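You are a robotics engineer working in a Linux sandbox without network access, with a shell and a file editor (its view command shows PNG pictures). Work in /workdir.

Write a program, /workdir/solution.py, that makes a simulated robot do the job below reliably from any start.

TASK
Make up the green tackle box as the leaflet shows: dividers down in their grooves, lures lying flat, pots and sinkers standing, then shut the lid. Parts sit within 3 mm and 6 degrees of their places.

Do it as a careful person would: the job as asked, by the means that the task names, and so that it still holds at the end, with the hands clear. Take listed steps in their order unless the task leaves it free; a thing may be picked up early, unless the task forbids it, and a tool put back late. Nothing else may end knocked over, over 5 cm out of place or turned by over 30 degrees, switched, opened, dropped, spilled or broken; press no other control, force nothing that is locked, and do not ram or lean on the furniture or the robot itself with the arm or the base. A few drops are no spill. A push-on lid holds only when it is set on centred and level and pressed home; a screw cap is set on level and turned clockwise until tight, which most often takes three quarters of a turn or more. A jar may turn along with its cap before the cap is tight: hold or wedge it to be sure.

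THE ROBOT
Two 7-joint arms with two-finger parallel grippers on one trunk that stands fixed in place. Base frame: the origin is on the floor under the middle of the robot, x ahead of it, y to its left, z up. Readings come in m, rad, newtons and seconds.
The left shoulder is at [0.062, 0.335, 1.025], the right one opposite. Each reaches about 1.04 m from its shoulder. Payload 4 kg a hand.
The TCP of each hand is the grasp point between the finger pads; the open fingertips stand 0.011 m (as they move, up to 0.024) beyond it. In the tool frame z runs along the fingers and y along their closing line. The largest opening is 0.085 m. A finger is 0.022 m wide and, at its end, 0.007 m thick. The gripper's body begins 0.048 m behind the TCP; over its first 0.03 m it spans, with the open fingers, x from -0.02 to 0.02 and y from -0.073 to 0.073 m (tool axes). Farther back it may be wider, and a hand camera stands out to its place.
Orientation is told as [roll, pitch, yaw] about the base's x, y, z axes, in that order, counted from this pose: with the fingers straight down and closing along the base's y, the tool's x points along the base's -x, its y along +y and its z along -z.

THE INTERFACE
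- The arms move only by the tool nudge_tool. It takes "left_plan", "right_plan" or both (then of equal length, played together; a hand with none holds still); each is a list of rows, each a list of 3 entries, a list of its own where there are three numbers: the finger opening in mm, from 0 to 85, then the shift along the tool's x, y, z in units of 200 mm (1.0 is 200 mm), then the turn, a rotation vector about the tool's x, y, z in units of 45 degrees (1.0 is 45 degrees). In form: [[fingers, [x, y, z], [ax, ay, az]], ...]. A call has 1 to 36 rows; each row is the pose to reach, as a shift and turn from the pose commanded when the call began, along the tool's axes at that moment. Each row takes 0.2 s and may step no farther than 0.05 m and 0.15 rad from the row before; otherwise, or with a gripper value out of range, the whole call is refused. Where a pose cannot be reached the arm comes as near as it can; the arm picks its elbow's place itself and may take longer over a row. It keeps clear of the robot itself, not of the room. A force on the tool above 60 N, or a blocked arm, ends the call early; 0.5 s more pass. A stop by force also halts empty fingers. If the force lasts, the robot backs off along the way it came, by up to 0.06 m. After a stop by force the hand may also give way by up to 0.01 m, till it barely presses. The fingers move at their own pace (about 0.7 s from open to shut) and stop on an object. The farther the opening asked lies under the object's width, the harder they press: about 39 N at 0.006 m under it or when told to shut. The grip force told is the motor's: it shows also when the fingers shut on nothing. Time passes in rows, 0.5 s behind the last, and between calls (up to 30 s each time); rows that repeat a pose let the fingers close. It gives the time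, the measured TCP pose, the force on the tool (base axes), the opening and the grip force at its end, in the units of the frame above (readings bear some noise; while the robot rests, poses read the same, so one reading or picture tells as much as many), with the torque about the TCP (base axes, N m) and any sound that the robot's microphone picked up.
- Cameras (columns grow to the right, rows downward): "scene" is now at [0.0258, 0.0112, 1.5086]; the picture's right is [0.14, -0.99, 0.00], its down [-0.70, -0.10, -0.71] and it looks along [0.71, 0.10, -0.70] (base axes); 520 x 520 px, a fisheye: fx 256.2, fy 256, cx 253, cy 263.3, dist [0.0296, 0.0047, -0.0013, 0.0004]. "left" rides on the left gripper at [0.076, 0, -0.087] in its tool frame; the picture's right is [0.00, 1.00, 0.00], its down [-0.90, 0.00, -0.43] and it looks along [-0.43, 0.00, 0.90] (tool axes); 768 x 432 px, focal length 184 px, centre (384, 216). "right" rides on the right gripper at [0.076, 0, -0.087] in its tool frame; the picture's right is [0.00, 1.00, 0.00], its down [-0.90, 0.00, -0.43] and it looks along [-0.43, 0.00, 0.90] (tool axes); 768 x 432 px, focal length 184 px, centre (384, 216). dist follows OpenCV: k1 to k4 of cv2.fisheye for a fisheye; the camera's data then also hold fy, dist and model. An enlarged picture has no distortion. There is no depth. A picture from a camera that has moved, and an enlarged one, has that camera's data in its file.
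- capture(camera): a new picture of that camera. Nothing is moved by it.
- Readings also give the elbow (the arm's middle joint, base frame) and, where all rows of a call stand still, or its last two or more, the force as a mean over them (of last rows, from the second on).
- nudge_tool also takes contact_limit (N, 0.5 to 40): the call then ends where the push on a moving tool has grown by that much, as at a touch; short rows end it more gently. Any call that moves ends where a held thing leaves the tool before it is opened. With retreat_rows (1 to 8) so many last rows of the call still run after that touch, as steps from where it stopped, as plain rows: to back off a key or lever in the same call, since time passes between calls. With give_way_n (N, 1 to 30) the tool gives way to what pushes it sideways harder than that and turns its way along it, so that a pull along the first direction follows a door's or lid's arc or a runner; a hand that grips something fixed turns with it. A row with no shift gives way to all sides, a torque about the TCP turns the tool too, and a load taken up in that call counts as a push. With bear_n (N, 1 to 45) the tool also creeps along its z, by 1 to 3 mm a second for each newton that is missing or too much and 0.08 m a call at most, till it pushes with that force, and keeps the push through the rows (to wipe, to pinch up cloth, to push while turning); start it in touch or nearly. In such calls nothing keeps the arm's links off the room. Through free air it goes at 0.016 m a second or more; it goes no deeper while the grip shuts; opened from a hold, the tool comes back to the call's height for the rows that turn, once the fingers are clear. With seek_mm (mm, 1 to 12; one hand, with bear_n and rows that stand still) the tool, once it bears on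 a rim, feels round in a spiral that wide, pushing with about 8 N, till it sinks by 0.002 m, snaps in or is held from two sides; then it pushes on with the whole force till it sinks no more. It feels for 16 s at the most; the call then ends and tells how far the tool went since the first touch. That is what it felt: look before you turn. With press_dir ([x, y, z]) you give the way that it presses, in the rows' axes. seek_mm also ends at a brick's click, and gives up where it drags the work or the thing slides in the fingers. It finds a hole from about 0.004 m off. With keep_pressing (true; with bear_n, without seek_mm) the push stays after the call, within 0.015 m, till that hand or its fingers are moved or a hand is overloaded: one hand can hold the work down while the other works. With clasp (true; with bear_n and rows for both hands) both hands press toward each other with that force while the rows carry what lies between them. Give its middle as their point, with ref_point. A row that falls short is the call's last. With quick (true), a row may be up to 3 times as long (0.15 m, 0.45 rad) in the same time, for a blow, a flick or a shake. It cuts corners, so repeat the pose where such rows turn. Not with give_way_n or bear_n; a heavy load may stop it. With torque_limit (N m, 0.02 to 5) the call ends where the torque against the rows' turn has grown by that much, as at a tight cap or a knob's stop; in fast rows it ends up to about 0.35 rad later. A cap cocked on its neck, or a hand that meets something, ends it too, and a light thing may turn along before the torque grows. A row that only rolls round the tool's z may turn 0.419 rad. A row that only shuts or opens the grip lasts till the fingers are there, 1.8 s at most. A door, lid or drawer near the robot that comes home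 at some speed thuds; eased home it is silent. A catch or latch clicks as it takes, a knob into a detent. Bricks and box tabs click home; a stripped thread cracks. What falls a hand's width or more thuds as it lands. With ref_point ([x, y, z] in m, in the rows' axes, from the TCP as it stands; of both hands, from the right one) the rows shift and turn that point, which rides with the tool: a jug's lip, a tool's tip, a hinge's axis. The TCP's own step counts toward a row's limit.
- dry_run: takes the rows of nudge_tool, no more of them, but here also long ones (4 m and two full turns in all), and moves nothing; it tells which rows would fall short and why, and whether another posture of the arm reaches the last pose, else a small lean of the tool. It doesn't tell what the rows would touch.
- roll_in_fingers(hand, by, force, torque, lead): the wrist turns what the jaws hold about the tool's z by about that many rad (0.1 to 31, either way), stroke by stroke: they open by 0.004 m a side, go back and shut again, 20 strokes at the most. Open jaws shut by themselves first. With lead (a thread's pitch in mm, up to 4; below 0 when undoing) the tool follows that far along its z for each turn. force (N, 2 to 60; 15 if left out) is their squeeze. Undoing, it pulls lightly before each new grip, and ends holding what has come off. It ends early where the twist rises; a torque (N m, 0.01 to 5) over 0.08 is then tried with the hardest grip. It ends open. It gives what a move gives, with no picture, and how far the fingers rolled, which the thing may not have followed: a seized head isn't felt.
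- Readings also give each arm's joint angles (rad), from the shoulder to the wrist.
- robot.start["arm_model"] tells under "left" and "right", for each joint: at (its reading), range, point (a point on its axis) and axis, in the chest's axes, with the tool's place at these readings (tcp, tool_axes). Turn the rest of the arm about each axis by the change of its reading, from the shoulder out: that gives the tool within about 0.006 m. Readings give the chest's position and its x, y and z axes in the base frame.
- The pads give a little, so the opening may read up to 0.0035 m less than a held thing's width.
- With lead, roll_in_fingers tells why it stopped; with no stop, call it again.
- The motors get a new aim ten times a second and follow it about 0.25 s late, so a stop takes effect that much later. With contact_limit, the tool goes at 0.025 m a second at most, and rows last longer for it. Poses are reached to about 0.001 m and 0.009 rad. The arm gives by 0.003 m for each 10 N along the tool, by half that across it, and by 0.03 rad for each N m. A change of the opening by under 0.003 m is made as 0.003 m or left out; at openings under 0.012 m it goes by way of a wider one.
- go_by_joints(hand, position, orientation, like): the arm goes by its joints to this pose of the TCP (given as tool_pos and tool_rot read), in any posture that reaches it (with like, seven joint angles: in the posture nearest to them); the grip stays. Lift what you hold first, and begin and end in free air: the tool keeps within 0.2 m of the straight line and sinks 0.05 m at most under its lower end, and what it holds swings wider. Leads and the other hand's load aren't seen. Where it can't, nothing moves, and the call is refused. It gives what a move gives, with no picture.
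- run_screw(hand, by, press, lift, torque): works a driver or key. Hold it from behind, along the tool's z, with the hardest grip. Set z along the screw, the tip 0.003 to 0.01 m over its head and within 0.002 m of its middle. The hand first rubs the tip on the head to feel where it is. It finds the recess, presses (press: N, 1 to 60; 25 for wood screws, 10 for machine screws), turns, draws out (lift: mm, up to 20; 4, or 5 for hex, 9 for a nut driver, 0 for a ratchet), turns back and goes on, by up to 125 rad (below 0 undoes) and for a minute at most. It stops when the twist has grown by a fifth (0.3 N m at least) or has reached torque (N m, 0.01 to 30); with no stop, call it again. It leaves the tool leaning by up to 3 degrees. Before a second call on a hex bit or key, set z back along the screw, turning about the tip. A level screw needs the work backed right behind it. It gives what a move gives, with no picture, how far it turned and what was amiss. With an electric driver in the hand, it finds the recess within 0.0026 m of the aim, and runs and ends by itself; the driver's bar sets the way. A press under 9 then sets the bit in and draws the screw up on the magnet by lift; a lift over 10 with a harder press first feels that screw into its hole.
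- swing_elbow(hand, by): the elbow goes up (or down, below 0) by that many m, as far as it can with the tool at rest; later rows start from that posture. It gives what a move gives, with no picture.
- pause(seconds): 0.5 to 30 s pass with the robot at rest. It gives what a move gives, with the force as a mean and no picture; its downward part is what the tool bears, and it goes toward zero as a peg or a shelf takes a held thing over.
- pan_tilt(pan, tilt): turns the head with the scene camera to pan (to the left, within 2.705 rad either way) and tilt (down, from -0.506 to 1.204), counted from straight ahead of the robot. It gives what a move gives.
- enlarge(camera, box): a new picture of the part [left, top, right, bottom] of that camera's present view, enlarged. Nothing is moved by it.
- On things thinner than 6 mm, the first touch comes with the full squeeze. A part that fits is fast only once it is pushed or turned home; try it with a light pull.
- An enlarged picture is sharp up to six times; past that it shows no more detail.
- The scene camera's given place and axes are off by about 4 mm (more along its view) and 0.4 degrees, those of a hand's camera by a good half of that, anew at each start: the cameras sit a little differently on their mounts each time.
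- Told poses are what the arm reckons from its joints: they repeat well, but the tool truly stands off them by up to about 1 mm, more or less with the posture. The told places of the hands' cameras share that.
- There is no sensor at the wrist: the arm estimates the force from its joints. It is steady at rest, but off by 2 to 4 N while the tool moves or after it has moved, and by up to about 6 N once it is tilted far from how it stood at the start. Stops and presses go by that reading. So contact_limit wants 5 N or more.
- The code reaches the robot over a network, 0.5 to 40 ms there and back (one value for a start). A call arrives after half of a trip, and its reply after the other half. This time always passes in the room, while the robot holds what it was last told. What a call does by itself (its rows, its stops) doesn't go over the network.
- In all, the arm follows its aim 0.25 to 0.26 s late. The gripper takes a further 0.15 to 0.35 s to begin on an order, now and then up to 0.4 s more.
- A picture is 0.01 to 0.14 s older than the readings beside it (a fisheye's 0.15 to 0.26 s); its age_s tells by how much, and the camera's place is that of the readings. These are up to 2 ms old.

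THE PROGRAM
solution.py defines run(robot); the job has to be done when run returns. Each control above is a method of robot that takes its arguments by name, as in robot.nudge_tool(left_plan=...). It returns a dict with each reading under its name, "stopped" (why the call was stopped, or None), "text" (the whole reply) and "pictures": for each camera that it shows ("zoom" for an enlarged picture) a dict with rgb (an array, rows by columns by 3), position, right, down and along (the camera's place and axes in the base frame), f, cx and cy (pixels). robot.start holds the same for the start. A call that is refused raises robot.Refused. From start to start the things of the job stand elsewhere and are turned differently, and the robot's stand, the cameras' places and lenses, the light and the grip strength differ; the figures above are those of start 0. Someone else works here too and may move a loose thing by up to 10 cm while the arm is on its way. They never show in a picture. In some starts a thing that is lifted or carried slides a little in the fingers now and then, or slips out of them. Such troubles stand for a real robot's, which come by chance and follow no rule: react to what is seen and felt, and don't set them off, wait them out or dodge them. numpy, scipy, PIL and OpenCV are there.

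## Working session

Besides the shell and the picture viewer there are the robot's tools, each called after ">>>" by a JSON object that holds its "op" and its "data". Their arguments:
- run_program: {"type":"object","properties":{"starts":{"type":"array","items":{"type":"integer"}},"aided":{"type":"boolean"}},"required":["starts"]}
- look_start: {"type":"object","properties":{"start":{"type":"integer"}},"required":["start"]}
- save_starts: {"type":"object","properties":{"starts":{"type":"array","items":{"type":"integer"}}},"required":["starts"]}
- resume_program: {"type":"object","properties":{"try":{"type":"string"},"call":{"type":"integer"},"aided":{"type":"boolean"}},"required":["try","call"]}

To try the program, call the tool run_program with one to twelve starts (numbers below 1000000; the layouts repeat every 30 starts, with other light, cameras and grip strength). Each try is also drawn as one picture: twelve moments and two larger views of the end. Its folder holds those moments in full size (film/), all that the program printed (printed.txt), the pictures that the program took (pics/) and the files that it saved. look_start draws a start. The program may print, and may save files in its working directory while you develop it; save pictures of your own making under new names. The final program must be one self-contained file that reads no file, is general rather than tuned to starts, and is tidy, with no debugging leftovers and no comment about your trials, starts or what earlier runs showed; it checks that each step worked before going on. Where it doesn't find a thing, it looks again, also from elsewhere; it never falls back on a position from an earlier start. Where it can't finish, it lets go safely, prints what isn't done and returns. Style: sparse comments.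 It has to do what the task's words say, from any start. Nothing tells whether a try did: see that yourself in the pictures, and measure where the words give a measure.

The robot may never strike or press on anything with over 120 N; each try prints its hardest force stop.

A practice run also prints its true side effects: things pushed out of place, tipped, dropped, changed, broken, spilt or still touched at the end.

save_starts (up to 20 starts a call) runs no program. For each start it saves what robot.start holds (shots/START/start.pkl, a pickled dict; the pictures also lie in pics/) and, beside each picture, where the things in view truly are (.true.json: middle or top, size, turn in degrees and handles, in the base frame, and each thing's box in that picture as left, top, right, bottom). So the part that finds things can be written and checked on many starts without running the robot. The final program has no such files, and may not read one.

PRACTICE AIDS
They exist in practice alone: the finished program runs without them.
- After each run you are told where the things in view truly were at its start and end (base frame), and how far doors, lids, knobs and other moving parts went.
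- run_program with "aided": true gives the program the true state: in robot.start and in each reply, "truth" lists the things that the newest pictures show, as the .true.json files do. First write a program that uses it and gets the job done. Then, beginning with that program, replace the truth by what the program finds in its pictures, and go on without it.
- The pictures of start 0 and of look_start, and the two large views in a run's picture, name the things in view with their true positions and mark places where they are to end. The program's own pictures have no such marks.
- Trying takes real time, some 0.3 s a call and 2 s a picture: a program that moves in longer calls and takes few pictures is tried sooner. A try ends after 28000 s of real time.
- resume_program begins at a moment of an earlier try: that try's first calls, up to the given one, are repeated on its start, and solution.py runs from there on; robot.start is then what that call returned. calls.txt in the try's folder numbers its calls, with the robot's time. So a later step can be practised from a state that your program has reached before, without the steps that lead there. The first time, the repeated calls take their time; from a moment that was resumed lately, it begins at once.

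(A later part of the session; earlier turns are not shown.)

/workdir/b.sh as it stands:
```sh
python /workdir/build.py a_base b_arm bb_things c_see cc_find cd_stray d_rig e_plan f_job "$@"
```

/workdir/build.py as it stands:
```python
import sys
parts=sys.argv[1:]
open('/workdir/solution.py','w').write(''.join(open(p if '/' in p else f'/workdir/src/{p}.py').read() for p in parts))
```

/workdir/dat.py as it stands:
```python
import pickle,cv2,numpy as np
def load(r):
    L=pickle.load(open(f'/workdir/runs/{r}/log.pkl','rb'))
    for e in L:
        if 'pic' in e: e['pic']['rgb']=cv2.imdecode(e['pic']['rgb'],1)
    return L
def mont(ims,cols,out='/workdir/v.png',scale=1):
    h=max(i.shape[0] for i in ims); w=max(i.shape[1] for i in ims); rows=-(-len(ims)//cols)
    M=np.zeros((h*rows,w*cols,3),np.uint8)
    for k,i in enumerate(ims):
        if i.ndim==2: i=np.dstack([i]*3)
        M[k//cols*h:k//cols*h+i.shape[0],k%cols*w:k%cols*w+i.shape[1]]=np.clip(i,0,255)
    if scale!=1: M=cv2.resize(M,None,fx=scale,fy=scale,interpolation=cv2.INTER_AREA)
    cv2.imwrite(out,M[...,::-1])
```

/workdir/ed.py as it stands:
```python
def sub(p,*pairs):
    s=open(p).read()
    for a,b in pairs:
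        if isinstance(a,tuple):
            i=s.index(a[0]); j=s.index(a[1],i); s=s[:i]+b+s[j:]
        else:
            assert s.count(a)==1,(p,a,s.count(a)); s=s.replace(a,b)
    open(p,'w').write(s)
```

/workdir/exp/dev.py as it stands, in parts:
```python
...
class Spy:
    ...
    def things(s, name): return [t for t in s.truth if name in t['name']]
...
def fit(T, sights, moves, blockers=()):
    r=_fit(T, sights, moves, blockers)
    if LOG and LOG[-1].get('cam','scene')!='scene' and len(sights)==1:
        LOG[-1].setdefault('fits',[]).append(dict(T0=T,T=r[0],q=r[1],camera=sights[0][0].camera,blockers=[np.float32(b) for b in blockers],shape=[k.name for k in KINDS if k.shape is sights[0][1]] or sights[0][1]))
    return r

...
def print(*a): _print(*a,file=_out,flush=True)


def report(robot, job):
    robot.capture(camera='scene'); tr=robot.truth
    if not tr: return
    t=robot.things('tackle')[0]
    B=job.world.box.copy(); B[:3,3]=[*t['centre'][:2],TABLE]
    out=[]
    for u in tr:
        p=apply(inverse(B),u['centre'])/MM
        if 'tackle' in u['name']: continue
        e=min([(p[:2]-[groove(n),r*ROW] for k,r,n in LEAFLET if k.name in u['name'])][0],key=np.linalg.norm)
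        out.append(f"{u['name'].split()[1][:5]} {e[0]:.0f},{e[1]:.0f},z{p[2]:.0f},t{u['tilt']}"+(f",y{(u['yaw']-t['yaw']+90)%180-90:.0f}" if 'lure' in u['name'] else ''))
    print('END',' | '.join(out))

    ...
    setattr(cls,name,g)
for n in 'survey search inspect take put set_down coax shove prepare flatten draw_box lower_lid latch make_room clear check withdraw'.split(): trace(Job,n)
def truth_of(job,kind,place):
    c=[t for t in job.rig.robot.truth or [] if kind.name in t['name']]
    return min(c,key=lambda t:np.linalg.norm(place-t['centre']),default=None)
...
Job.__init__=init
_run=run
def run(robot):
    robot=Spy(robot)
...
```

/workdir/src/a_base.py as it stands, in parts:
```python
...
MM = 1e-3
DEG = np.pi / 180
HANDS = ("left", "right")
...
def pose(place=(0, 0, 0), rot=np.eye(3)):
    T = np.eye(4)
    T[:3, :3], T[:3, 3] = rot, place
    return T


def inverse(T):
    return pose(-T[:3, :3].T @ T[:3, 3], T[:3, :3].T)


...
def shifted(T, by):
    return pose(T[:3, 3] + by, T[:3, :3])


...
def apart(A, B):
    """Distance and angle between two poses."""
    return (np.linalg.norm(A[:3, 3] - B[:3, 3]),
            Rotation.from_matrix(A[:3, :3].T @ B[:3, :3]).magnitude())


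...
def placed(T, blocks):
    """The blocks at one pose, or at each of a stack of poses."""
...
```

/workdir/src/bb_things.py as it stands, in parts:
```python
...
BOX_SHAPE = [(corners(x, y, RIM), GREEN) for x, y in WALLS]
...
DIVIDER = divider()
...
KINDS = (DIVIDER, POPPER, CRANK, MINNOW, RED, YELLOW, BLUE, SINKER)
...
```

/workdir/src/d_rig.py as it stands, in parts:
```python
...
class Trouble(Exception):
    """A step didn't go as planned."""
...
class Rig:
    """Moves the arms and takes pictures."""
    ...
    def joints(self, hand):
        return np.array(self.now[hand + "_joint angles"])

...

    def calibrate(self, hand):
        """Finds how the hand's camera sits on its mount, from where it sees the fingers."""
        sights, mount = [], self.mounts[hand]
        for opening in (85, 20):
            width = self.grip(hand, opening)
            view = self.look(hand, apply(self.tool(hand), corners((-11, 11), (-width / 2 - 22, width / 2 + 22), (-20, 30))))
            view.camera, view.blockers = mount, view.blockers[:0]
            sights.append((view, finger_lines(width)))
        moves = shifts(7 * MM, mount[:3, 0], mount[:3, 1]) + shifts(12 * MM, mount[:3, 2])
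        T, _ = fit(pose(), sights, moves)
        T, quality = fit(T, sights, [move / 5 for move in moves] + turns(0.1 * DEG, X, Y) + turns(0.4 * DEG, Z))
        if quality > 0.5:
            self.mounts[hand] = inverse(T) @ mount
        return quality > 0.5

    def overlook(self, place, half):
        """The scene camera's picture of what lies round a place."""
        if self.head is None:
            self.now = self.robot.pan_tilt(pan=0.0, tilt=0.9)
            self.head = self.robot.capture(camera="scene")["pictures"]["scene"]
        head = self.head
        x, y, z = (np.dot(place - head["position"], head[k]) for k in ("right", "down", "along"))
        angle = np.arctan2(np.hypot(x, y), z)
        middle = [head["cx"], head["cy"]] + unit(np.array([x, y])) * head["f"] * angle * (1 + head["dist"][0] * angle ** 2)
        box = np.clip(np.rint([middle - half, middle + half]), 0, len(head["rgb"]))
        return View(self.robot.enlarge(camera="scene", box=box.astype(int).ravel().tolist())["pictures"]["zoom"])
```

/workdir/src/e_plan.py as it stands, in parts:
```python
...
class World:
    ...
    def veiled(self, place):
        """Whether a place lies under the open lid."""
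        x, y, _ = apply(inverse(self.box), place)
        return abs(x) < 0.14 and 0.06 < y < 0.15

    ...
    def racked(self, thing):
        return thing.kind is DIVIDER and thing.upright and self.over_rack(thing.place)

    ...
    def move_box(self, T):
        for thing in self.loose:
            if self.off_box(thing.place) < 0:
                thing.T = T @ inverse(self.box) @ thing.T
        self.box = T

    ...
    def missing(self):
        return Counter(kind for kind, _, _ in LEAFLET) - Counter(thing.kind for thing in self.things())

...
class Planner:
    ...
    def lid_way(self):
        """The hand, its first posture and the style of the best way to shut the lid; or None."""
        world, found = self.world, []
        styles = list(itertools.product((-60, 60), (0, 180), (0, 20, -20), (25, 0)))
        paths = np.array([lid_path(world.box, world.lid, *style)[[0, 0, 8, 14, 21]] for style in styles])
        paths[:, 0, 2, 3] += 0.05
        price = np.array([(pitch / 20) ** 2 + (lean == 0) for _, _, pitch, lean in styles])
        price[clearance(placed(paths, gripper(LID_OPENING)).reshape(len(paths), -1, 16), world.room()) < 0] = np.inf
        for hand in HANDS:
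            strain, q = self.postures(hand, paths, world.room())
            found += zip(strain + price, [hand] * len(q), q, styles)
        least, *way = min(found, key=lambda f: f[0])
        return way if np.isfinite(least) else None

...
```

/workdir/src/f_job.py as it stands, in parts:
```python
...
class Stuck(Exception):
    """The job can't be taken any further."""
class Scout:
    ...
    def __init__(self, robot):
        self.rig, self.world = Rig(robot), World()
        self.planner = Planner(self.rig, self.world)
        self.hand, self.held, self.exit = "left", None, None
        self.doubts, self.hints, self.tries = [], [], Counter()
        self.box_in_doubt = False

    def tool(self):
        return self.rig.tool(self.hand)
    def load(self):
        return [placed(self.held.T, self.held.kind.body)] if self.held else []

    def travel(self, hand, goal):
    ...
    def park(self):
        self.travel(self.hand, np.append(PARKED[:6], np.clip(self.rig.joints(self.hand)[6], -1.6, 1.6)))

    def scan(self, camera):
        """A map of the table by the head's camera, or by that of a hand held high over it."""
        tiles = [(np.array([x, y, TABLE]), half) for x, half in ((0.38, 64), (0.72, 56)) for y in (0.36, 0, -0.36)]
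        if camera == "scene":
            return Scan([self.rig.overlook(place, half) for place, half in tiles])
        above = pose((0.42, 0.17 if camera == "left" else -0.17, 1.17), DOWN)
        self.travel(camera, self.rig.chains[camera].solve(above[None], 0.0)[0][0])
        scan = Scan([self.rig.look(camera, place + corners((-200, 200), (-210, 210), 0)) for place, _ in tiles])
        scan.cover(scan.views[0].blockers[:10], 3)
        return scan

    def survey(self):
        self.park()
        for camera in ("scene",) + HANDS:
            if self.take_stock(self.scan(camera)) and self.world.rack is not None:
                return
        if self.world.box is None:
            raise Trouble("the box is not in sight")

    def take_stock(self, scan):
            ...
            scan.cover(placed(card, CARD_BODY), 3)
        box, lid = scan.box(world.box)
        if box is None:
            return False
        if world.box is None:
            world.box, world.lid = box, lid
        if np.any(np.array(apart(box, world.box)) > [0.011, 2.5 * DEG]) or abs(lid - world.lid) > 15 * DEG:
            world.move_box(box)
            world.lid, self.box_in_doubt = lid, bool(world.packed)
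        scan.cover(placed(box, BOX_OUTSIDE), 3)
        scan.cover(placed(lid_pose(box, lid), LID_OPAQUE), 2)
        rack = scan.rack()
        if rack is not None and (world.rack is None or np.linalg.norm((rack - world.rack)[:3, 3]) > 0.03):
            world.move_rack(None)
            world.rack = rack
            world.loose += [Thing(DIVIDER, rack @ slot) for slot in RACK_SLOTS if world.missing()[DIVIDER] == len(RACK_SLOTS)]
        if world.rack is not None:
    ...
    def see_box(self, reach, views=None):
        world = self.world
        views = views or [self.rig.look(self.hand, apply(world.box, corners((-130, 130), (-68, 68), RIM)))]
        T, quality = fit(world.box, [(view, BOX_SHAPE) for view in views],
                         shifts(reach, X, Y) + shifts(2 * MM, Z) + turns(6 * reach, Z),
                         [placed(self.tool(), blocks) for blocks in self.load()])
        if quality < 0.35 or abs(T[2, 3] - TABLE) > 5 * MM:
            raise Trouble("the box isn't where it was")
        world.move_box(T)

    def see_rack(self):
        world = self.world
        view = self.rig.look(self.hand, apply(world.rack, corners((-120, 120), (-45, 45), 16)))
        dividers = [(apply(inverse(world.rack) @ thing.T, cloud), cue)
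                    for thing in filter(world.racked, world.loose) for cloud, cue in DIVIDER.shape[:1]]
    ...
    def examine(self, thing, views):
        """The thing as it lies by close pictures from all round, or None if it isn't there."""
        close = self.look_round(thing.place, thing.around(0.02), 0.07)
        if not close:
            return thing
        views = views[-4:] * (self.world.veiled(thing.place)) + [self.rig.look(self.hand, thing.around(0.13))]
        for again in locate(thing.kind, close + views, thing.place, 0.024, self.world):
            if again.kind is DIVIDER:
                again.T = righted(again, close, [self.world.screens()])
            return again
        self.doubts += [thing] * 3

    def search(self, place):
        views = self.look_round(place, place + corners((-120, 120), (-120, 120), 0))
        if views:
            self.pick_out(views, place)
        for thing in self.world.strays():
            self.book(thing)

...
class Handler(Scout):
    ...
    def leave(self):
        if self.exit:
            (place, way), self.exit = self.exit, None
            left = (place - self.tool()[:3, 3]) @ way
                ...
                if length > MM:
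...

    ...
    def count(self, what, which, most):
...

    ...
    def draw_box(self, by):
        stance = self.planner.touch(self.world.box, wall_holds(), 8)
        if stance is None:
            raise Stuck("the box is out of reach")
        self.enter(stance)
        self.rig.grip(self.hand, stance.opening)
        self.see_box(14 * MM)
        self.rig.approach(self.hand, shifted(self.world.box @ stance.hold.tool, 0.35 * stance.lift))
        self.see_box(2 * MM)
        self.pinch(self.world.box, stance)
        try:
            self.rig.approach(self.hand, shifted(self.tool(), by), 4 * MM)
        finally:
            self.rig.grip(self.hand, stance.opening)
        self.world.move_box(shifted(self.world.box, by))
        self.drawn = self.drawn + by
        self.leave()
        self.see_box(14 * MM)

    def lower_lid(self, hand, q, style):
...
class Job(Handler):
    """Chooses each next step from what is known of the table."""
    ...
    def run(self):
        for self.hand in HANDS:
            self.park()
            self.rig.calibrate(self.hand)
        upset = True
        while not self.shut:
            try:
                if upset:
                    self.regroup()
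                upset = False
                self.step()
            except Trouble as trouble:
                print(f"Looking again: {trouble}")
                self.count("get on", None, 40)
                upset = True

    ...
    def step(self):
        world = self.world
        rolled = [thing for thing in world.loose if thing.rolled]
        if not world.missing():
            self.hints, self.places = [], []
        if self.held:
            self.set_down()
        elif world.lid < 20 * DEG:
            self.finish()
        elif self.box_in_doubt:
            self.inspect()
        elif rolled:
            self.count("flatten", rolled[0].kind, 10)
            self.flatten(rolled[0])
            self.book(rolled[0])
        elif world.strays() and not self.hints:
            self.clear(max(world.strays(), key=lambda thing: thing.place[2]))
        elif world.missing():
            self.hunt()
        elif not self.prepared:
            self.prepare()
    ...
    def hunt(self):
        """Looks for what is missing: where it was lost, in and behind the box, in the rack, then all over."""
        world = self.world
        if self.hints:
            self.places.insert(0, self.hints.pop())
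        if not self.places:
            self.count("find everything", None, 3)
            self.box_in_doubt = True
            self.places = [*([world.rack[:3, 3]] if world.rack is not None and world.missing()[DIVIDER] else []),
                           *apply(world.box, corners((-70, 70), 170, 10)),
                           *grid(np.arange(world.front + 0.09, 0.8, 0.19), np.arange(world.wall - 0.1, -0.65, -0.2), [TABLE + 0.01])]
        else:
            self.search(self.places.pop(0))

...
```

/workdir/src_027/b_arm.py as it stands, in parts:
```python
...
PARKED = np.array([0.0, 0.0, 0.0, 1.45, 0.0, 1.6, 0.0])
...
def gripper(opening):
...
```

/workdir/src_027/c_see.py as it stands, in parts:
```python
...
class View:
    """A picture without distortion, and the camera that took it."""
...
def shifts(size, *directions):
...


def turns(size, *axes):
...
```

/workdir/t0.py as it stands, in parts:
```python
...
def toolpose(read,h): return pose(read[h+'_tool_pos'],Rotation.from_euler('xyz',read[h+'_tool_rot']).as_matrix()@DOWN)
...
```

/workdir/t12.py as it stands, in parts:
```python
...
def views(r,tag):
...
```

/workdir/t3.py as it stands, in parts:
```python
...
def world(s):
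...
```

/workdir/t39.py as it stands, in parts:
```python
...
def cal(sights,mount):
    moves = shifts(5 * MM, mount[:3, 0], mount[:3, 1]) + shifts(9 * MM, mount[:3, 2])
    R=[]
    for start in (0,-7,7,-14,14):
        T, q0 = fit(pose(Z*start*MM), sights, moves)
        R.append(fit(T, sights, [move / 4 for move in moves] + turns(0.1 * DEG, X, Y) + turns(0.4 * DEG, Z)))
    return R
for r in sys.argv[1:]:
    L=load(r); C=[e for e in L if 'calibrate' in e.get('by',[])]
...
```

```bash
cd /workdir; cat > t42.py <<'EOF'
from t0 import *
ENDS=BOX_SHAPE[3:5]
G=[];B=[]
for r in sys.argv[1:]:
    L=[e for e in load(r) if e.get('by',[0])[0]=='see_box' and e.get('fits')]
    row=[]
    for e in L[::2]:
        f=e['fits'][-1]
        if f['q']<0.35: continue
        v=View(e['pic'],f['camera'],placed(toolpose(e['read'],e['cam']),gripper(e['read'][e['cam']+'_width']*1e3)))
        def ends_q(T): return fit(T,[(v,ENDS)],shifts(0.02*MM,X),f['blockers'])[1]
        g=ends_q(f['T']); b=[]
        for s in (-48,-24,24,48):
            T,q=fit(f['T']@pose(X*s*MM),[(v,BOX_SHAPE)],shifts(14*MM,X,Y)+shifts(2*MM,Z)+turns(6*14*MM,Z),f['blockers'])
            if q>0.35 and apart(T,f['T'])[0]>5*MM: b.append(ends_q(T)); B.append((q,b[-1]))
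        G.append((f['q'],g)); row.append(f"{f['q']*100:.0f}/{g*100:.0f}/{max(b,default=0)*100:.0f}")
    print(r,' '.join(row))
G=np.array(G);B=np.array(B)
print(np.quantile(G,[0,0.02,0.1,0.5],axis=0),np.quantile(B,[0.5,0.9,0.98,1],axis=0),len(G),len(B))
EOF
python t42.py 027_start0 027_start1 027_start14 027_start2 027_start4 026_start12 026_start20
```

```text
027_start0 79/80/23 79/80/21 78/79/28 78/78/22 79/77/29 79/78/44 79/80/46 79/80/31 79/79/30 79/79/29 79/79/29 79/79/30 79/79/29 79/79/29 79/79/29 79/79/29 79/79/29
027_start1 79/80/15 79/80/17 79/77/23 78/77/24 79/77/24 78/77/44 79/80/32 79/79/43 78/78/29 81/80/42 81/80/92 71/65/54 81/81/60 81/79/53 77/72/45 78/78/38 78/78/39 80/74/43 59/82/89 62/84/87 75/78/55 82/76/86 83/79/87 77/69/43 82/81/53 82/82/53 79/78/37 79/78/37 79/78/37 79/78/38 79/78/37 79/78/39 79/78/36 79/78/37 79/78/38 79/78/37 80/79/33
027_start14 74/76/21 74/75/21 73/75/17 72/74/13 73/74/28 72/69/43 74/75/42 74/75/42 74/75/27 75/77/40 76/75/82 66/58/51 75/75/55 74/74/44 67/70/45 74/68/39 75/66/42 69/77/64 52/78/86 55/78/83 74/76/57 78/76/49 78/77/47 75/74/28 75/74/28 74/72/21 76/74/40 77/74/40 77/74/41 76/74/41 77/74/41 76/73/41 76/73/41
027_start2 78/80/17 79/80/17 79/79/27 80/79/27 81/80/27 78/78/44 79/80/44 80/80/44 82/80/61 79/79/91 79/79/91 76/80/91 69/68/53 68/65/54 80/0/80 73/76/46 75/76/47 74/74/50 72/73/41 74/75/41 68/79/76 76/78/47 76/78/45
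027_start4 78/77/13 77/77/15 77/77/20 77/78/24 77/78/24 76/73/44 78/76/32 78/77/32 77/76/28 78/75/88 78/79/88 78/0/86 81/77/82 80/77/86 79/80/91 76/75/44 76/75/42 79/79/46 76/74/43 75/73/48 77/73/47 72/68/36 79/77/45 79/76/47 76/79/56
026_start12 77/78/31 77/77/29 74/78/37 78/79/22 78/79/23 72/60/21
026_start20 73/73/13 73/73/23 76/79/39 79/80/17 79/80/18 77/73/10 80/79/89 80/80/66
[[0.52131361 0.        ]
 [0.61772348 0.59461041]
 [0.72469035 0.72584898]
 [0.78021905 0.77553296]] [[0.53622699 0.17365436]
 [0.67699814 0.45993154]
 [0.77140277 0.86165783]
 [0.89704548 0.91688481]] 149 595
```

```bash
cd /workdir; grep -h "stock" runs/02[567]*/log.txt | cut -c1-200 | awk 'NR<=60'
```

```text
      stock True missing [] lid 125 whi0.92 ora0.87 gre0.43 red0.84 yel0.77 blu0.85 sin0.78 sin0.77 sin0.72
      stock True missing [] lid 127 whi0.89 ora0.86 gre0.85 red0.85 yel0.69 blu0.86 sin0.77 sin0.77 sin0.75
      stock True missing ['divider'] lid 127 whi0.89 ora0.85 gre0.85 red0.86 yel0.67 blu0.86 sin0.83 sin0.76 sin0.76
      stock True missing [] lid 125 whi0.84 ora0.90 gre0.85 red0.86 yel0.83 blu0.84 sin0.86 sin0.84 sin0.81
      stock False missing ['divider'] lid 125 whi0.84 ora0.90 gre0.85 red0.86 yel0.83 blu0.84 sin0.86 sin0.84 sin0.81
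      stock False missing ['divider'] lid 125 whi0.84 ora0.90 gre0.85 red0.86 yel0.83 blu0.84 sin0.86 sin0.84 sin0.81
      stock False missing ['divider'] lid 125 whi0.84 ora0.90 gre0.85 red0.86 yel0.83 blu0.84 sin0.86 sin0.84 sin0.81
      stock True missing [] lid 125 whi0.95 ora0.88 gre0.87 red0.87 yel0.83 blu0.84 sin0.90 sin0.82 sin0.78
      stock True missing ['divider'] lid 125 whi0.95 ora0.88 gre0.87 red0.86 yel0.84 blu0.84 sin0.90 sin0.83 sin0.79
      stock True missing [] lid 125 whi0.87 ora0.89 gre0.85 red0.71 yel0.86 blu0.82 sin0.86 sin0.83 sin0.61
      stock True missing [] lid 125 whi0.87 ora0.88 gre0.87 red0.88 yel0.84 blu0.86 sin0.85 sin0.82 sin0.68
      stock True missing [] lid 124 whi0.94 ora0.89 gre0.87 red0.87 yel0.85 blu0.65 sin0.83 sin0.76 sin0.69
      stock True missing [] lid 126 whi0.87 ora0.89 gre0.84 red0.86 yel0.84 blu0.82 sin0.88 sin0.82 sin0.81
      stock True missing [] lid 125 whi0.94 ora0.87 gre0.86 red0.87 yel0.85 blu0.86 sin0.84 sin0.81 sin0.78
      stock True missing [] lid 123 whi0.93 ora0.90 gre0.88 red0.84 yel0.52 blu0.80 sin0.85 sin0.67 sin0.55
      stock True missing [] lid 125 whi0.88 ora0.90 gre0.86 red0.86 yel0.86 blu0.80 sin0.86 sin0.86 sin0.63
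      stock True missing [] lid 126 whi0.94 ora0.88 gre0.85 red0.84 yel0.78 blu0.82 sin0.90 sin0.88 sin0.83
      stock True missing [] lid 125 whi0.85 ora0.87 gre0.84 red0.88 yel0.80 blu0.80 sin0.82 sin0.81 sin0.79
      stock True missing ['divider'] lid 125 whi0.83 ora0.86 gre0.84 red0.88 yel0.80 blu0.81 sin0.82 sin0.80 sin0.79
      stock True missing ['divider'] lid 125 whi0.79 ora0.86 gre0.84 red0.88 yel0.80 blu0.81 sin0.82 sin0.82 sin0.80
      stock True missing ['divider'] lid 125 whi0.79 ora0.86 gre0.84 red0.88 yel0.80 blu0.80 sin0.82 sin0.80 sin0.80
      stock True missing ['divider'] lid 125 whi0.85 ora0.86 gre0.84 red0.88 yel0.81 blu0.81 sin0.82 sin0.81 sin0.80
      stock True missing ['divider'] lid 125 whi0.84 ora0.86 gre0.84 red0.88 yel0.80 blu0.81 sin0.82 sin0.81 sin0.80
      stock True missing ['divider'] lid 125 whi0.79 ora0.86 gre0.84 red0.88 yel0.80 blu0.81 sin0.81 sin0.81 sin0.80
      stock True missing ['divider'] lid 125 whi0.85 ora0.86 gre0.84 red0.88 yel0.81 blu0.81 sin0.82 sin0.80 sin0.79
      stock True missing ['divider'] lid 125 whi0.85 ora0.87 gre0.84 red0.88 yel0.80 blu0.80 sin0.81 sin0.80 sin0.79
      stock True missing ['divider'] lid 125 whi0.85 ora0.87 gre0.84 red0.88 yel0.81 blu0.80 sin0.81 sin0.80 sin0.80
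      stock True missing ['divider'] lid 125 whi0.85 ora0.86 gre0.84 red0.88 yel0.79 blu0.81 sin0.82 sin0.81 sin0.79
      stock True missing [] lid 127 whi0.91 ora0.87 gre0.86 red0.69 yel0.69 blu0.81 sin0.81 sin0.77 sin0.74
      stock True missing ['divider'] lid 127 whi0.80
      stock True missing ['divider'] lid 127 gre0.78 whi0.81
      stock True missing ['divider'] lid 127 gre0.78 whi0.81
      stock True missing ['white popper'] lid 127 gre0.78 blu0.84
      stock True missing [] lid 126 whi0.89 ora0.85 gre0.85 red0.86 yel0.66 blu0.86 sin0.81 sin0.76 sin0.73
      stock True missing [] lid 126 whi0.89 ora0.87 gre0.83 red0.85 yel0.66 blu0.85 sin0.82 sin0.74 sin0.73
      stock True missing ['yellow shot pot'] lid 126 
      stock True missing ['green minnow', 'yellow shot pot'] lid 126 blu0.82 sin0.86 sin0.85 sin0.36
      stock True missing ['divider', 'yellow shot pot'] lid 126 blu0.82 sin0.86 sin0.83 gre0.56 sin0.36
      stock True missing ['divider', 'yellow shot pot'] lid 126 blu0.82 sin0.66 sin0.86 gre0.60 sin0.55
      stock True missing ['divider', 'yellow shot pot'] lid 126 blu0.82 sin0.66 sin0.85 gre0.57 sin0.36
      stock True missing ['divider', 'yellow shot pot'] lid 126 blu0.82 sin0.66 sin0.72 gre0.70 sin0.44
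      stock True missing ['divider', 'yellow shot pot'] lid 126 blu0.82 sin0.66 sin0.84 gre0.59 sin0.38
      stock True missing ['divider', 'yellow shot pot'] lid 126 blu0.82 sin0.66 sin0.70 gre0.56 sin0.37
      stock True missing ['divider', 'yellow shot pot'] lid 126 blu0.82 sin0.66 sin0.87 gre0.60 sin0.36
      stock True missing ['divider', 'yellow shot pot'] lid 126 blu0.82 sin0.66 sin0.87 gre0.53 sin0.36
      stock True missing ['divider', 'yellow shot pot'] lid 126 blu0.82 sin0.66 sin0.88 gre0.71 sin0.51
      stock True missing ['divider', 'yellow shot pot'] lid 126 blu0.82 sin0.66 sin0.71 gre0.54 sin0.52
      stock True missing ['divider', 'yellow shot pot'] lid 126 blu0.82 sin0.66 sin0.70 gre0.57 sin0.56
      stock True missing ['divider', 'yellow shot pot'] lid 126 blu0.82 sin0.66 gre0.57 sin0.54 sin0.38
      stock True missing ['divider', 'yellow shot pot'] lid 126 blu0.82 sin0.66 sin0.88 gre0.60 sin0.40
      stock True missing ['divider', 'yellow shot pot'] lid 126 blu0.82 sin0.66 sin0.87 gre0.71 sin0.39
      stock True missing ['divider', 'yellow shot pot'] lid 126 blu0.82 sin0.66 sin0.85 gre0.50 sin0.38
      stock True missing ['divider', 'yellow shot pot'] lid 126 blu0.82 sin0.66 sin0.88 gre0.58 sin0.38
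      stock True missing [] lid 125 whi0.89 ora0.90 gre0.85 red0.87 yel0.82 blu0.84 sin0.85 sin0.84 sin0.83
      stock True missing [] lid 125 whi0.95 ora0.89 gre0.87 red0.86 yel0.82 blu0.86 sin0.90 sin0.84 sin0.82
      stock True missing [] lid 125 whi0.95 ora0.89 gre0.87 red0.86 yel0.83 blu0.84 sin0.90 sin0.84 sin0.80
      stock True missing [] lid 125 whi0.95 ora0.89 gre0.87 red0.86 yel0.83 blu0.85 sin0.90 sin0.85 sin0.81
      stock True missing [] lid 125 whi0.95 ora0.89 gre0.87 red0.86 yel0.84 blu0.84 sin0.90 sin0.84 sin0.80
      stock True missing [] lid 125 whi0.95 ora0.89 gre0.87 red0.87 yel0.83 blu0.83 sin0.90 sin0.84 sin0.80
      stock True missing [] lid 125 whi0.95 ora0.89 gre0.87 red0.86 yel0.83 blu0.84 sin0.90 sin0.84 sin0.73
```

```bash
cd /workdir; cat > /tmp/e.py <<'EOF'
from ed import sub
sub('src/d_rig.py',
(('        moves = shifts(7 * MM, mount[:3, 0], mount[:3, 1])','    def overlook'),
'''        moves = shifts(5 * MM, mount[:3, 0], mount[:3, 1]) + shifts(9 * MM, mount[:3, 2])
        fine = [move / 4 for move in moves] + turns(0.1 * DEG, X, Y) + turns(0.4 * DEG, Z)
        T, quality = max((fit(fit(pose(Z * start * MM), sights, moves)[0], sights, fine) for start in range(-12, 13, 3)),
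                         key=lambda f: f[1])
        return quality, inverse(T) @ mount

'''),
('''        """Finds how the hand's camera sits on its mount, from where it sees the fingers."""''',
 '''        """How well the hand's camera shows the fingers, and how it sits on its mount by that."""'''))
sub('src/f_job.py',
('views[-4:] * (self.world.veiled(thing.place)) +','(views[-4:] if self.world.veiled(thing.place) else []) +'),
('''        self.box_in_doubt = False

    def tool(self):''','''        self.box_in_doubt, self.box_measured = False, False

    def tool(self):'''),
('''    def scan(self, camera):''','''    def calibrate(self, hand):
        """Finds the mount of a hand's camera, against other backgrounds if the fingers don't stand out."""
        found = []
        for roll in (np.clip(self.rig.joints(hand)[6], -1.6, 1.6), 0, 1.6, -1.6):
            self.travel(hand, np.append(PARKED[:6], roll))
            found.append(self.rig.calibrate(hand))
            if found[-1][0] > 0.8:
                break
        quality, self.rig.mounts[hand] = max(found, key=lambda f: f[0])
        if quality < 0.55:
            raise Stuck(f"the {hand} camera doesn't show the fingers")

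    def scan(self, camera):'''),
('''            world.lid, self.box_in_doubt = lid, bool(world.packed)''',
 '''            world.lid, self.box_in_doubt, self.box_measured = lid, bool(world.packed), False'''),
('''            raise Trouble("the box isn't where it was")
        world.move_box(T)
''','''            raise Trouble("the box isn't where it was")
        moved, self.box_measured = self.box_measured and apart(T, world.box)[0] > 6 * MM, True
        world.move_box(T)
        if moved:
            self.box_in_doubt = bool(world.packed)
            raise Trouble("the box has moved")
'''),
('''        self.world.move_box(shifted(self.world.box, by))
        self.drawn = self.drawn + by
        self.leave()
        self.see_box(14 * MM)
''','''        self.world.move_box(shifted(self.world.box, by))
        self.drawn, self.box_measured = self.drawn + by, False
        self.leave()
        self.survey()
'''),
('''        for self.hand in HANDS:
            self.park()
            self.rig.calibrate(self.hand)
''','''        for hand in HANDS:
            self.calibrate(hand)
'''),
('''    def search(self, place):''','''    def confirm(self, thing):
        """Takes a close look at a thing that the survey didn't show well."""
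        self.world.loose.remove(thing)
        thing = self.examine(thing, [])
        if thing is None:
            return self.survey()
        thing.sure = True
        self.world.loose.append(thing)

    def search(self, place):'''),
('''        if not world.missing():
            self.hints, self.places = [], []
''','''        vague = [thing for thing in world.loose if not thing.sure and not world.racked(thing)
                 and (thing.quality < 0.6 or not thing.upright or thing.kind is DIVIDER)]
        if not world.missing() and not vague:
            self.hints, self.places = [], []
'''),
('''        elif rolled:
''','''        elif vague:
            self.count("make things out", None, 40)
            self.confirm(vague[0])
        elif rolled:
'''),
('''            self.count("find everything", None, 3)
            self.box_in_doubt = True
''','''            self.count("find everything", None, 3)
            self.box_in_doubt, self.doubts = True, []
'''))
sub('exp/dev.py',
("t=robot.things('tackle')[0]\n","t=[t for t in tr if t['name'].endswith('tackle box')][0]\n"),
("if 'tackle' in u['name']: continue","if not any(k.name in u['name'] for k in KINDS) or 'holder' in u['name']: continue"),
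("if kind.name in t['name']]","if kind.name in t['name'] and 'holder' not in t['name']]"),
("'survey search inspect","'survey confirm search inspect"),
("_run=run\n","""_step=Job.step
def step(self):
    if self.rig.robot.last['t']>TMAX: raise Stuck('dev time limit')
    return _step(self)
Job.step=step; TMAX=1400
_cal=Rig.calibrate
def cal(self,h):
    r=_cal(self,h); print('cal',h,round(r[0],2),(r[1][:3,3]/MM).round(1)); return r
Rig.calibrate=cal
_run=run
"""))
EOF
PYTHONPATH=. python /tmp/e.py; python - <<'EOF'
import pickle
L=pickle.load(open('/workdir/runs/029_start2/log.pkl','rb'))
s={}
for e in L:
    for t in e.get('truth') or []: s[t['name']]=t
for k,t in s.items(): print({a:b for a,b in t.items() if a not in('box','handles')})
EOF
```

```text
{'name': 'green tackle box', 'centre': [0.666, 0.036, 0.757], 'size': [0.246, 0.121, 0.034], 'yaw': 32.0, 'tilt': 0, 'foot_top_z': [0.74, 0.774]}
{'name': 'box divider', 'centre': [0.702, 0.024, 0.759], 'size': [0.003, 0.055, 0.03], 'yaw': -148.0, 'tilt': 0, 'foot_top_z': [0.744, 0.773]}
{'name': 'green minnow lure', 'centre': [0.587, 0.018, 0.751], 'size': [0.078, 0.02, 0.016], 'yaw': -148.0, 'tilt': 25, 'foot_top_z': [0.738, 0.765]}
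{'name': 'white popper lure', 'centre': [0.743, 0.05, 0.752], 'size': [0.078, 0.022, 0.017], 'yaw': -149.0, 'tilt': 3, 'foot_top_z': [0.743, 0.762]}
{'name': 'orange crank lure', 'centre': [0.671, 0.004, 0.752], 'size': [0.054, 0.024, 0.017], 'yaw': 32.0, 'tilt': 3, 'foot_top_z': [0.743, 0.762]}
{'name': 'yellow shot pot', 'centre': [0.649, 0.062, 0.757], 'size': [0.028, 0.028, 0.026], 'yaw': -49.0, 'tilt': 0, 'foot_top_z': [0.744, 0.77]}
{'name': 'blue swivel pot', 'centre': [0.69, 0.087, 0.757], 'size': [0.028, 0.028, 0.026], 'yaw': -68.0, 'tilt': 0, 'foot_top_z': [0.744, 0.77]}
{'name': 'red bead pot', 'centre': [0.621, -0.025, 0.757], 'size': [0.028, 0.028, 0.026], 'yaw': -15.0, 'tilt': 0, 'foot_top_z': [0.744, 0.77]}
{'name': 'bell sinker', 'centre': [0.721, 0.106, 0.757], 'size': [0.016, 0.016, 0.027], 'yaw': -168.0, 'tilt': 0, 'foot_top_z': [0.744, 0.771]}
{'name': 'tackle box lid', 'centre': [0.613, 0.121, 0.825], 'moves': 'turns', 'axis': [-0.85, -0.53, 0.0], 'pivot': [0.633, 0.089, 0.774], 'now': 125.0, 'shut_open': [0.0, 125.0]}
{'name': 'leaflet', 'centre': [0.929, -0.48, 0.873], 'size': [0.42, 0.193, 0.265], 'yaw': -90.0, 'tilt': 0, 'foot_top_z': [0.74, 1.005]}
```

```bash
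cd /workdir; sh b.sh exp/dev.py; python -c "import ast;ast.parse(open('solution.py').read())"
```

```text
(no output)
```

>>> {"op": "run_program", "data": {"starts": [8,10,21,27,28,24], "aided": true}}

```text
start 8: the program ran to its end; ended at 1034 s after 733 calls; force stops 0; side effects: none; picture: runs/030_start8/film.png
truly, at the start (base frame, m): green tackle box middle [0.48, 0.077, 0.757], turned 5.0 degrees; box divider middle [0.425, 0.478, 0.761], turned -97.0 degrees; box divider middle [0.421, 0.444, 0.761], turned -97.0 degrees; box divider middle [0.417, 0.41, 0.761], turned -97.0 degrees; box divider middle [0.413, 0.377, 0.761], turned -97.0 degrees; box divider middle [0.408, 0.343, 0.761], turned -97.0 degrees; box divider middle [0.404, 0.309, 0.761], turned -97.0 degrees; green minnow lure middle [0.55, 0.243, 0.748], turned 43.0 degrees; white popper lure middle [0.632, 0.293, 0.748], turned 107.0 degrees; orange crank lure middle [0.607, 0.407, 0.748], turned -71.0 degrees; yellow shot pot middle [0.464, -0.343, 0.753], turned 29.0 degrees; blue swivel pot middle [0.466, -0.094, 0.753], turned 102.0 degrees; red bead pot middle [0.698, -0.028, 0.753], turned -116.0 degrees; bell sinker middle [0.451, -0.288, 0.753], turned -51.0 degrees; bell sinker middle [0.352, -0.15, 0.753], turned -22.0 degrees; bell sinker middle [0.518, -0.243, 0.753], turned 117.0 degrees
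truly, at the end (base frame, m): green tackle box middle [0.48, 0.077, 0.757], turned 5.0 degrees; box divider middle [0.454, 0.105, 0.759], turned -175.0 degrees; box divider middle [0.55, 0.113, 0.759], turned -175.0 degrees; box divider middle [0.574, 0.114, 0.759], turned -175.0 degrees; box divider middle [0.387, 0.039, 0.759], turned -175.0 degrees; box divider middle [0.435, 0.044, 0.759], turned -175.0 degrees; box divider middle [0.507, 0.049, 0.759], turned -176.0 degrees; green minnow lure middle [0.407, 0.1, 0.752], turned -175.0 degrees; white popper lure middle [0.555, 0.053, 0.752], turned 4.0 degrees; orange crank lure middle [0.472, 0.047, 0.752], turned 4.0 degrees; yellow shot pot middle [0.478, 0.106, 0.757], turned 116.0 degrees; blue swivel pot middle [0.525, 0.11, 0.757], turned 104.0 degrees; red bead pot middle [0.412, 0.042, 0.757], turned -107.0 degrees; bell sinker middle [0.375, 0.04, 0.757], turned -106.0 degrees; bell sinker middle [0.587, 0.116, 0.757], turned 47.0 degrees; bell sinker middle [0.561, 0.113, 0.757], turned -164.0 degrees

start 10: the program ran to its end; ended at 820 s after 600 calls; force stops 0; side effects: none; picture: runs/030_start10/film.png
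truly, at the start (base frame, m): green tackle box middle [0.432, 0.087, 0.757], turned -49.0 degrees; box divider middle [0.39, 0.43, 0.761], turned -97.0 degrees; box divider middle [0.386, 0.396, 0.761], turned -97.0 degrees; box divider middle [0.381, 0.363, 0.761], turned -97.0 degrees; box divider middle [0.377, 0.329, 0.761], turned -97.0 degrees; box divider middle [0.372, 0.295, 0.761], turned -97.0 degrees; box divider middle [0.368, 0.261, 0.761], turned -97.0 degrees; green minnow lure middle [0.406, 0.492, 0.748], turned -152.0 degrees; white popper lure middle [0.54, 0.438, 0.748], turned -20.0 degrees; orange crank lure middle [0.52, 0.288, 0.748], turned 1.0 degrees; yellow shot pot middle [0.41, -0.114, 0.753], turned -138.0 degrees; blue swivel pot middle [0.344, -0.365, 0.753], turned -68.0 degrees; red bead pot middle [0.601, -0.18, 0.753], turned -7.0 degrees; bell sinker middle [0.552, -0.117, 0.753], turned 149.0 degrees; bell sinker middle [0.34, -0.255, 0.753], turned 99.0 degrees; bell sinker middle [0.522, -0.238, 0.753], turned -59.0 degrees
truly, at the end (base frame, m): green tackle box middle [0.43, 0.086, 0.757], turned -49.0 degrees; box divider middle [0.436, 0.124, 0.759], turned 131.0 degrees; box divider middle [0.499, 0.052, 0.759], turned 131.0 degrees; box divider middle [0.344, 0.14, 0.759], turned -49.0 degrees; box divider middle [0.515, 0.033, 0.759], turned 131.0 degrees; box divider middle [0.424, 0.049, 0.759], turned 131.0 degrees; box divider middle [0.376, 0.103, 0.759], turned 131.0 degrees; green minnow lure middle [0.406, 0.16, 0.752], turned 131.0 degrees; white popper lure middle [0.456, 0.013, 0.752], turned 127.0 degrees; orange crank lure middle [0.4, 0.076, 0.752], turned -49.0 degrees; yellow shot pot middle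 [0.452, 0.105, 0.757], turned -105.0 degrees; blue swivel pot middle [0.484, 0.069, 0.757], turned 36.0 degrees; red bead pot middle [0.361, 0.121, 0.757], turned 77.0 degrees; bell sinker middle [0.634, -0.064, 0.753], turned -23.0 degrees; bell sinker middle [0.34, -0.255, 0.753], turned 99.0 degrees; bell sinker middle [0.522, -0.238, 0.753], turned -59.0 degrees

start 21: the program ran to its end; ended at 1133 s after 775 calls; force stops 0; side effects: none; picture: runs/030_start21/film.png
truly, at the start (base frame, m): green tackle box middle [0.515, 0.057, 0.757], turned 177.0 degrees; box divider middle [0.491, 0.352, 0.761], turned -112.0 degrees; box divider middle [0.479, 0.321, 0.761], turned -112.0 degrees; box divider middle [0.466, 0.289, 0.761], turned -112.0 degrees; box divider middle [0.454, 0.258, 0.761], turned -112.0 degrees; box divider middle [0.441, 0.226, 0.761], turned -112.0 degrees; box divider middle [0.429, 0.194, 0.761], turned -112.0 degrees; green minnow lure middle [0.334, 0.117, 0.748], turned -78.0 degrees; white popper lure middle [0.335, 0.426, 0.748], turned -45.0 degrees; orange crank lure middle [0.557, 0.199, 0.748], turned -105.0 degrees; yellow shot pot middle [0.604, -0.184, 0.753], turned -55.0 degrees; blue swivel pot middle [0.525, -0.47, 0.753], turned -2.0 degrees; red bead pot middle [0.534, -0.133, 0.753], turned -23.0 degrees; bell sinker middle [0.593, -0.3, 0.753], turned -93.0 degrees; bell sinker middle [0.488, -0.167, 0.753], turned 10.0 degrees; bell sinker middle [0.361, -0.231, 0.753], turned -128.0 degrees
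truly, at the end (base frame, m): green tackle box middle [0.515, 0.058, 0.757], turned 176.0 degrees; box divider middle [0.537, 0.027, 0.759], turned -4.0 degrees; box divider middle [0.441, 0.034, 0.759], turned -3.0 degrees; box divider middle [0.417, 0.035, 0.759], turned -4.0 degrees; box divider middle [0.613, 0.081, 0.759], turned 176.0 degrees; box divider middle [0.565, 0.085, 0.759], turned 176.0 degrees; box divider middle [0.493, 0.089, 0.759], turned 176.0 degrees; green minnow lure middle [0.584, 0.025, 0.752], turned 175.0 degrees; white popper lure middle [0.446, 0.091, 0.752], turned -4.0 degrees; orange crank lure middle [0.528, 0.087, 0.752], turned 177.0 degrees; yellow shot pot middle [0.514, 0.029, 0.757], turned -63.0 degrees; blue swivel pot middle [0.465, 0.031, 0.757], turned 44.0 degrees; red bead pot middle [0.588, 0.082, 0.757], turned -95.0 degrees; bell sinker middle [0.429, 0.035, 0.757], turned -96.0 degrees; bell sinker middle [0.406, 0.035, 0.757], turned 75.0 degrees; bell sinker middle [0.625, 0.08, 0.757], turned 110.0 degrees

start 27: the program ran to its end; ended at 706 s after 550 calls; force stops 0; side effects: none; picture: runs/030_start27/film.png
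truly, at the start (base frame, m): green tackle box middle [0.539, 0.079, 0.757], turned 90.0 degrees; box divider middle [0.474, 0.428, 0.761], turned -95.0 degrees; box divider middle [0.47, 0.394, 0.761], turned -95.0 degrees; box divider middle [0.467, 0.36, 0.761], turned -95.0 degrees; box divider middle [0.464, 0.326, 0.761], turned -95.0 degrees; box divider middle [0.461, 0.293, 0.761], turned -95.0 degrees; box divider middle [0.457, 0.259, 0.761], turned -95.0 degrees; green minnow lure middle [0.642, 0.335, 0.748], turned 76.0 degrees; white popper lure middle [0.673, 0.125, 0.748], turned -165.0 degrees; orange crank lure middle [0.678, 0.218, 0.748], turned -42.0 degrees; yellow shot pot middle [0.559, -0.211, 0.753], turned -140.0 degrees; blue swivel pot middle [0.419, 0.113, 0.753], turned -109.0 degrees; red bead pot middle [0.681, -0.167, 0.753], turned 123.0 degrees; bell sinker middle [0.519, -0.15, 0.753], turned 143.0 degrees; bell sinker middle [0.62, -0.231, 0.753], turned -11.0 degrees; bell sinker middle [0.628, -0.384, 0.753], turned 131.0 degrees
truly, at the end (base frame, m): green tackle box middle [0.539, 0.079, 0.757], turned 91.0 degrees; box divider middle [0.509, 0.055, 0.759], turned -89.0 degrees; box divider middle [0.509, 0.15, 0.759], turned -89.0 degrees; box divider middle [0.508, 0.174, 0.759], turned -89.0 degrees; box divider middle [0.569, -0.017, 0.759], turned -89.0 degrees; box divider middle [0.568, 0.031, 0.759], turned -90.0 degrees; box divider middle [0.568, 0.103, 0.759], turned -89.0 degrees; green minnow lure middle [0.509, 0.006, 0.752], turned -90.0 degrees; white popper lure middle [0.568, 0.151, 0.752], turned 90.0 degrees; orange crank lure middle [0.568, 0.066, 0.752], turned -90.0 degrees; yellow shot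 pot middle [0.508, 0.078, 0.757], turned -91.0 degrees; blue swivel pot middle [0.508, 0.126, 0.757], turned 159.0 degrees; red bead pot middle [0.57, 0.008, 0.757], turned 157.0 degrees; bell sinker middle [0.569, -0.03, 0.757], turned -135.0 degrees; bell sinker middle [0.509, 0.162, 0.757], turned 70.0 degrees; bell sinker middle [0.509, 0.187, 0.757], turned -135.0 degrees

start 28: the program ran to its end; ended at 1415 s after 1251 calls; force stops 0; side effects: none; picture: runs/030_start28/film.png
truly, at the start (base frame, m): green tackle box middle [0.57, -0.032, 0.757], turned 115.0 degrees; box divider middle [0.453, 0.338, 0.761], turned -81.0 degrees; box divider middle [0.459, 0.304, 0.761], turned -81.0 degrees; box divider middle [0.464, 0.27, 0.761], turned -81.0 degrees; box divider middle [0.469, 0.237, 0.761], turned -81.0 degrees; box divider middle [0.475, 0.203, 0.761], turned -81.0 degrees; box divider middle [0.48, 0.17, 0.761], turned -81.0 degrees; green minnow lure middle [0.381, 0.41, 0.748], turned 121.0 degrees; white popper lure middle [0.359, 0.013, 0.748], turned -91.0 degrees; orange crank lure middle [0.621, 0.365, 0.748], turned -31.0 degrees; yellow shot pot middle [0.454, -0.312, 0.753], turned 144.0 degrees; blue swivel pot middle [0.369, -0.122, 0.753], turned -24.0 degrees; red bead pot middle [0.367, -0.257, 0.753], turned -173.0 degrees; bell sinker middle [0.52, -0.41, 0.753], turned -171.0 degrees; bell sinker middle [0.417, -0.097, 0.753], turned 87.0 degrees; bell sinker middle [0.631, -0.221, 0.753], turned -91.0 degrees
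truly, at the end (base frame, m): green tackle box middle [0.57, -0.033, 0.757], turned 115.0 degrees; box divider middle [0.638, -0.107, 0.759], turned 115.0 degrees; box divider middle [0.587, 0.001, 0.759], turned -64.0 degrees; box divider middle [0.617, -0.064, 0.759], turned -65.0 degrees; box divider middle [0.502, 0.041, 0.759], turned -65.0 degrees; box divider middle [0.553, -0.068, 0.759], turned -64.0 degrees; box divider middle [0.512, 0.019, 0.759], turned -64.0 degrees; green minnow lure middle [0.573, -0.112, 0.752], turned -69.0 degrees; white popper lure middle [0.566, 0.044, 0.752], turned -65.0 degrees; orange crank lure middle [0.602, -0.032, 0.752], turned -65.0 degrees; yellow shot pot middle [0.543, -0.046, 0.757], turned -129.0 degrees; blue swivel pot middle [0.522, -0.003, 0.757], turned 52.0 degrees; red bead pot middle [0.627, -0.086, 0.757], turned 148.0 degrees; bell sinker middle [0.496, 0.051, 0.757], turned -143.0 degrees; bell sinker middle [0.644, -0.119, 0.757], turned 1.0 degrees; bell sinker middle [0.507, 0.03, 0.757], turned -72.0 degrees

start 24: the program ran to its end; ended at 690 s after 519 calls; force stops 1, the hardest at 61 N; side effects: none; picture: runs/030_start24/film.png
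truly, at the start (base frame, m): green tackle box middle [0.465, 0.064, 0.757], turned -14.0 degrees; box divider middle [0.404, 0.361, 0.761], turned -92.0 degrees; box divider middle [0.402, 0.327, 0.761], turned -92.0 degrees; box divider middle [0.401, 0.293, 0.761], turned -92.0 degrees; box divider middle [0.399, 0.259, 0.761], turned -92.0 degrees; box divider middle [0.398, 0.225, 0.761], turned -92.0 degrees; box divider middle [0.397, 0.191, 0.761], turned -92.0 degrees; green minnow lure middle [0.625, 0.379, 0.748], turned 178.0 degrees; white popper lure middle [0.453, 0.435, 0.748], turned 37.0 degrees; orange crank lure middle [0.634, 0.306, 0.748], turned 96.0 degrees; yellow shot pot middle [0.401, -0.4, 0.753], turned -173.0 degrees; blue swivel pot middle [0.456, -0.06, 0.753], turned -114.0 degrees; red bead pot middle [0.56, -0.122, 0.753], turned -127.0 degrees; bell sinker middle [0.403, -0.289, 0.753], turned -37.0 degrees; bell sinker middle [0.611, -0.212, 0.753], turned -157.0 degrees; bell sinker middle [0.691, -0.198, 0.753], turned -127.0 degrees
truly, at the end (base frame, m): green tackle box middle [0.487, 0.027, 0.757], turned -13.0 degrees; box divider middle [0.47, 0.062, 0.759], turned 167.0 degrees; box divider middle [0.564, 0.039, 0.759], turned 167.0 degrees; box divider middle [0.587, 0.035, 0.759], turned 167.0 degrees; box divider middle [0.433, 0.009, 0.759], turned -13.0 degrees; box divider middle [0.387, 0.02, 0.759], turned -13.0 degrees; box divider middle [0.503, -0.006, 0.759], turned -13.0 degrees; green minnow lure middle [0.424, 0.072, 0.752], turned 168.0 degrees; white popper lure middle [0.55, -0.017, 0.752], turned 167.0 degrees; orange crank lure middle [0.47, 0.001, 0.752], turned 167.0 degrees; yellow shot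 pot middle [0.493, 0.056, 0.757], turned -132.0 degrees; blue swivel pot middle [0.54, 0.046, 0.757], turned -175.0 degrees; red bead pot middle [0.409, 0.015, 0.757], turned -117.0 degrees; bell sinker middle [0.403, -0.289, 0.753], turned -37.0 degrees; bell sinker middle [0.375, 0.023, 0.757], turned 0.0 degrees; bell sinker middle [0.691, -0.198, 0.753], turned -127.0 degrees
```

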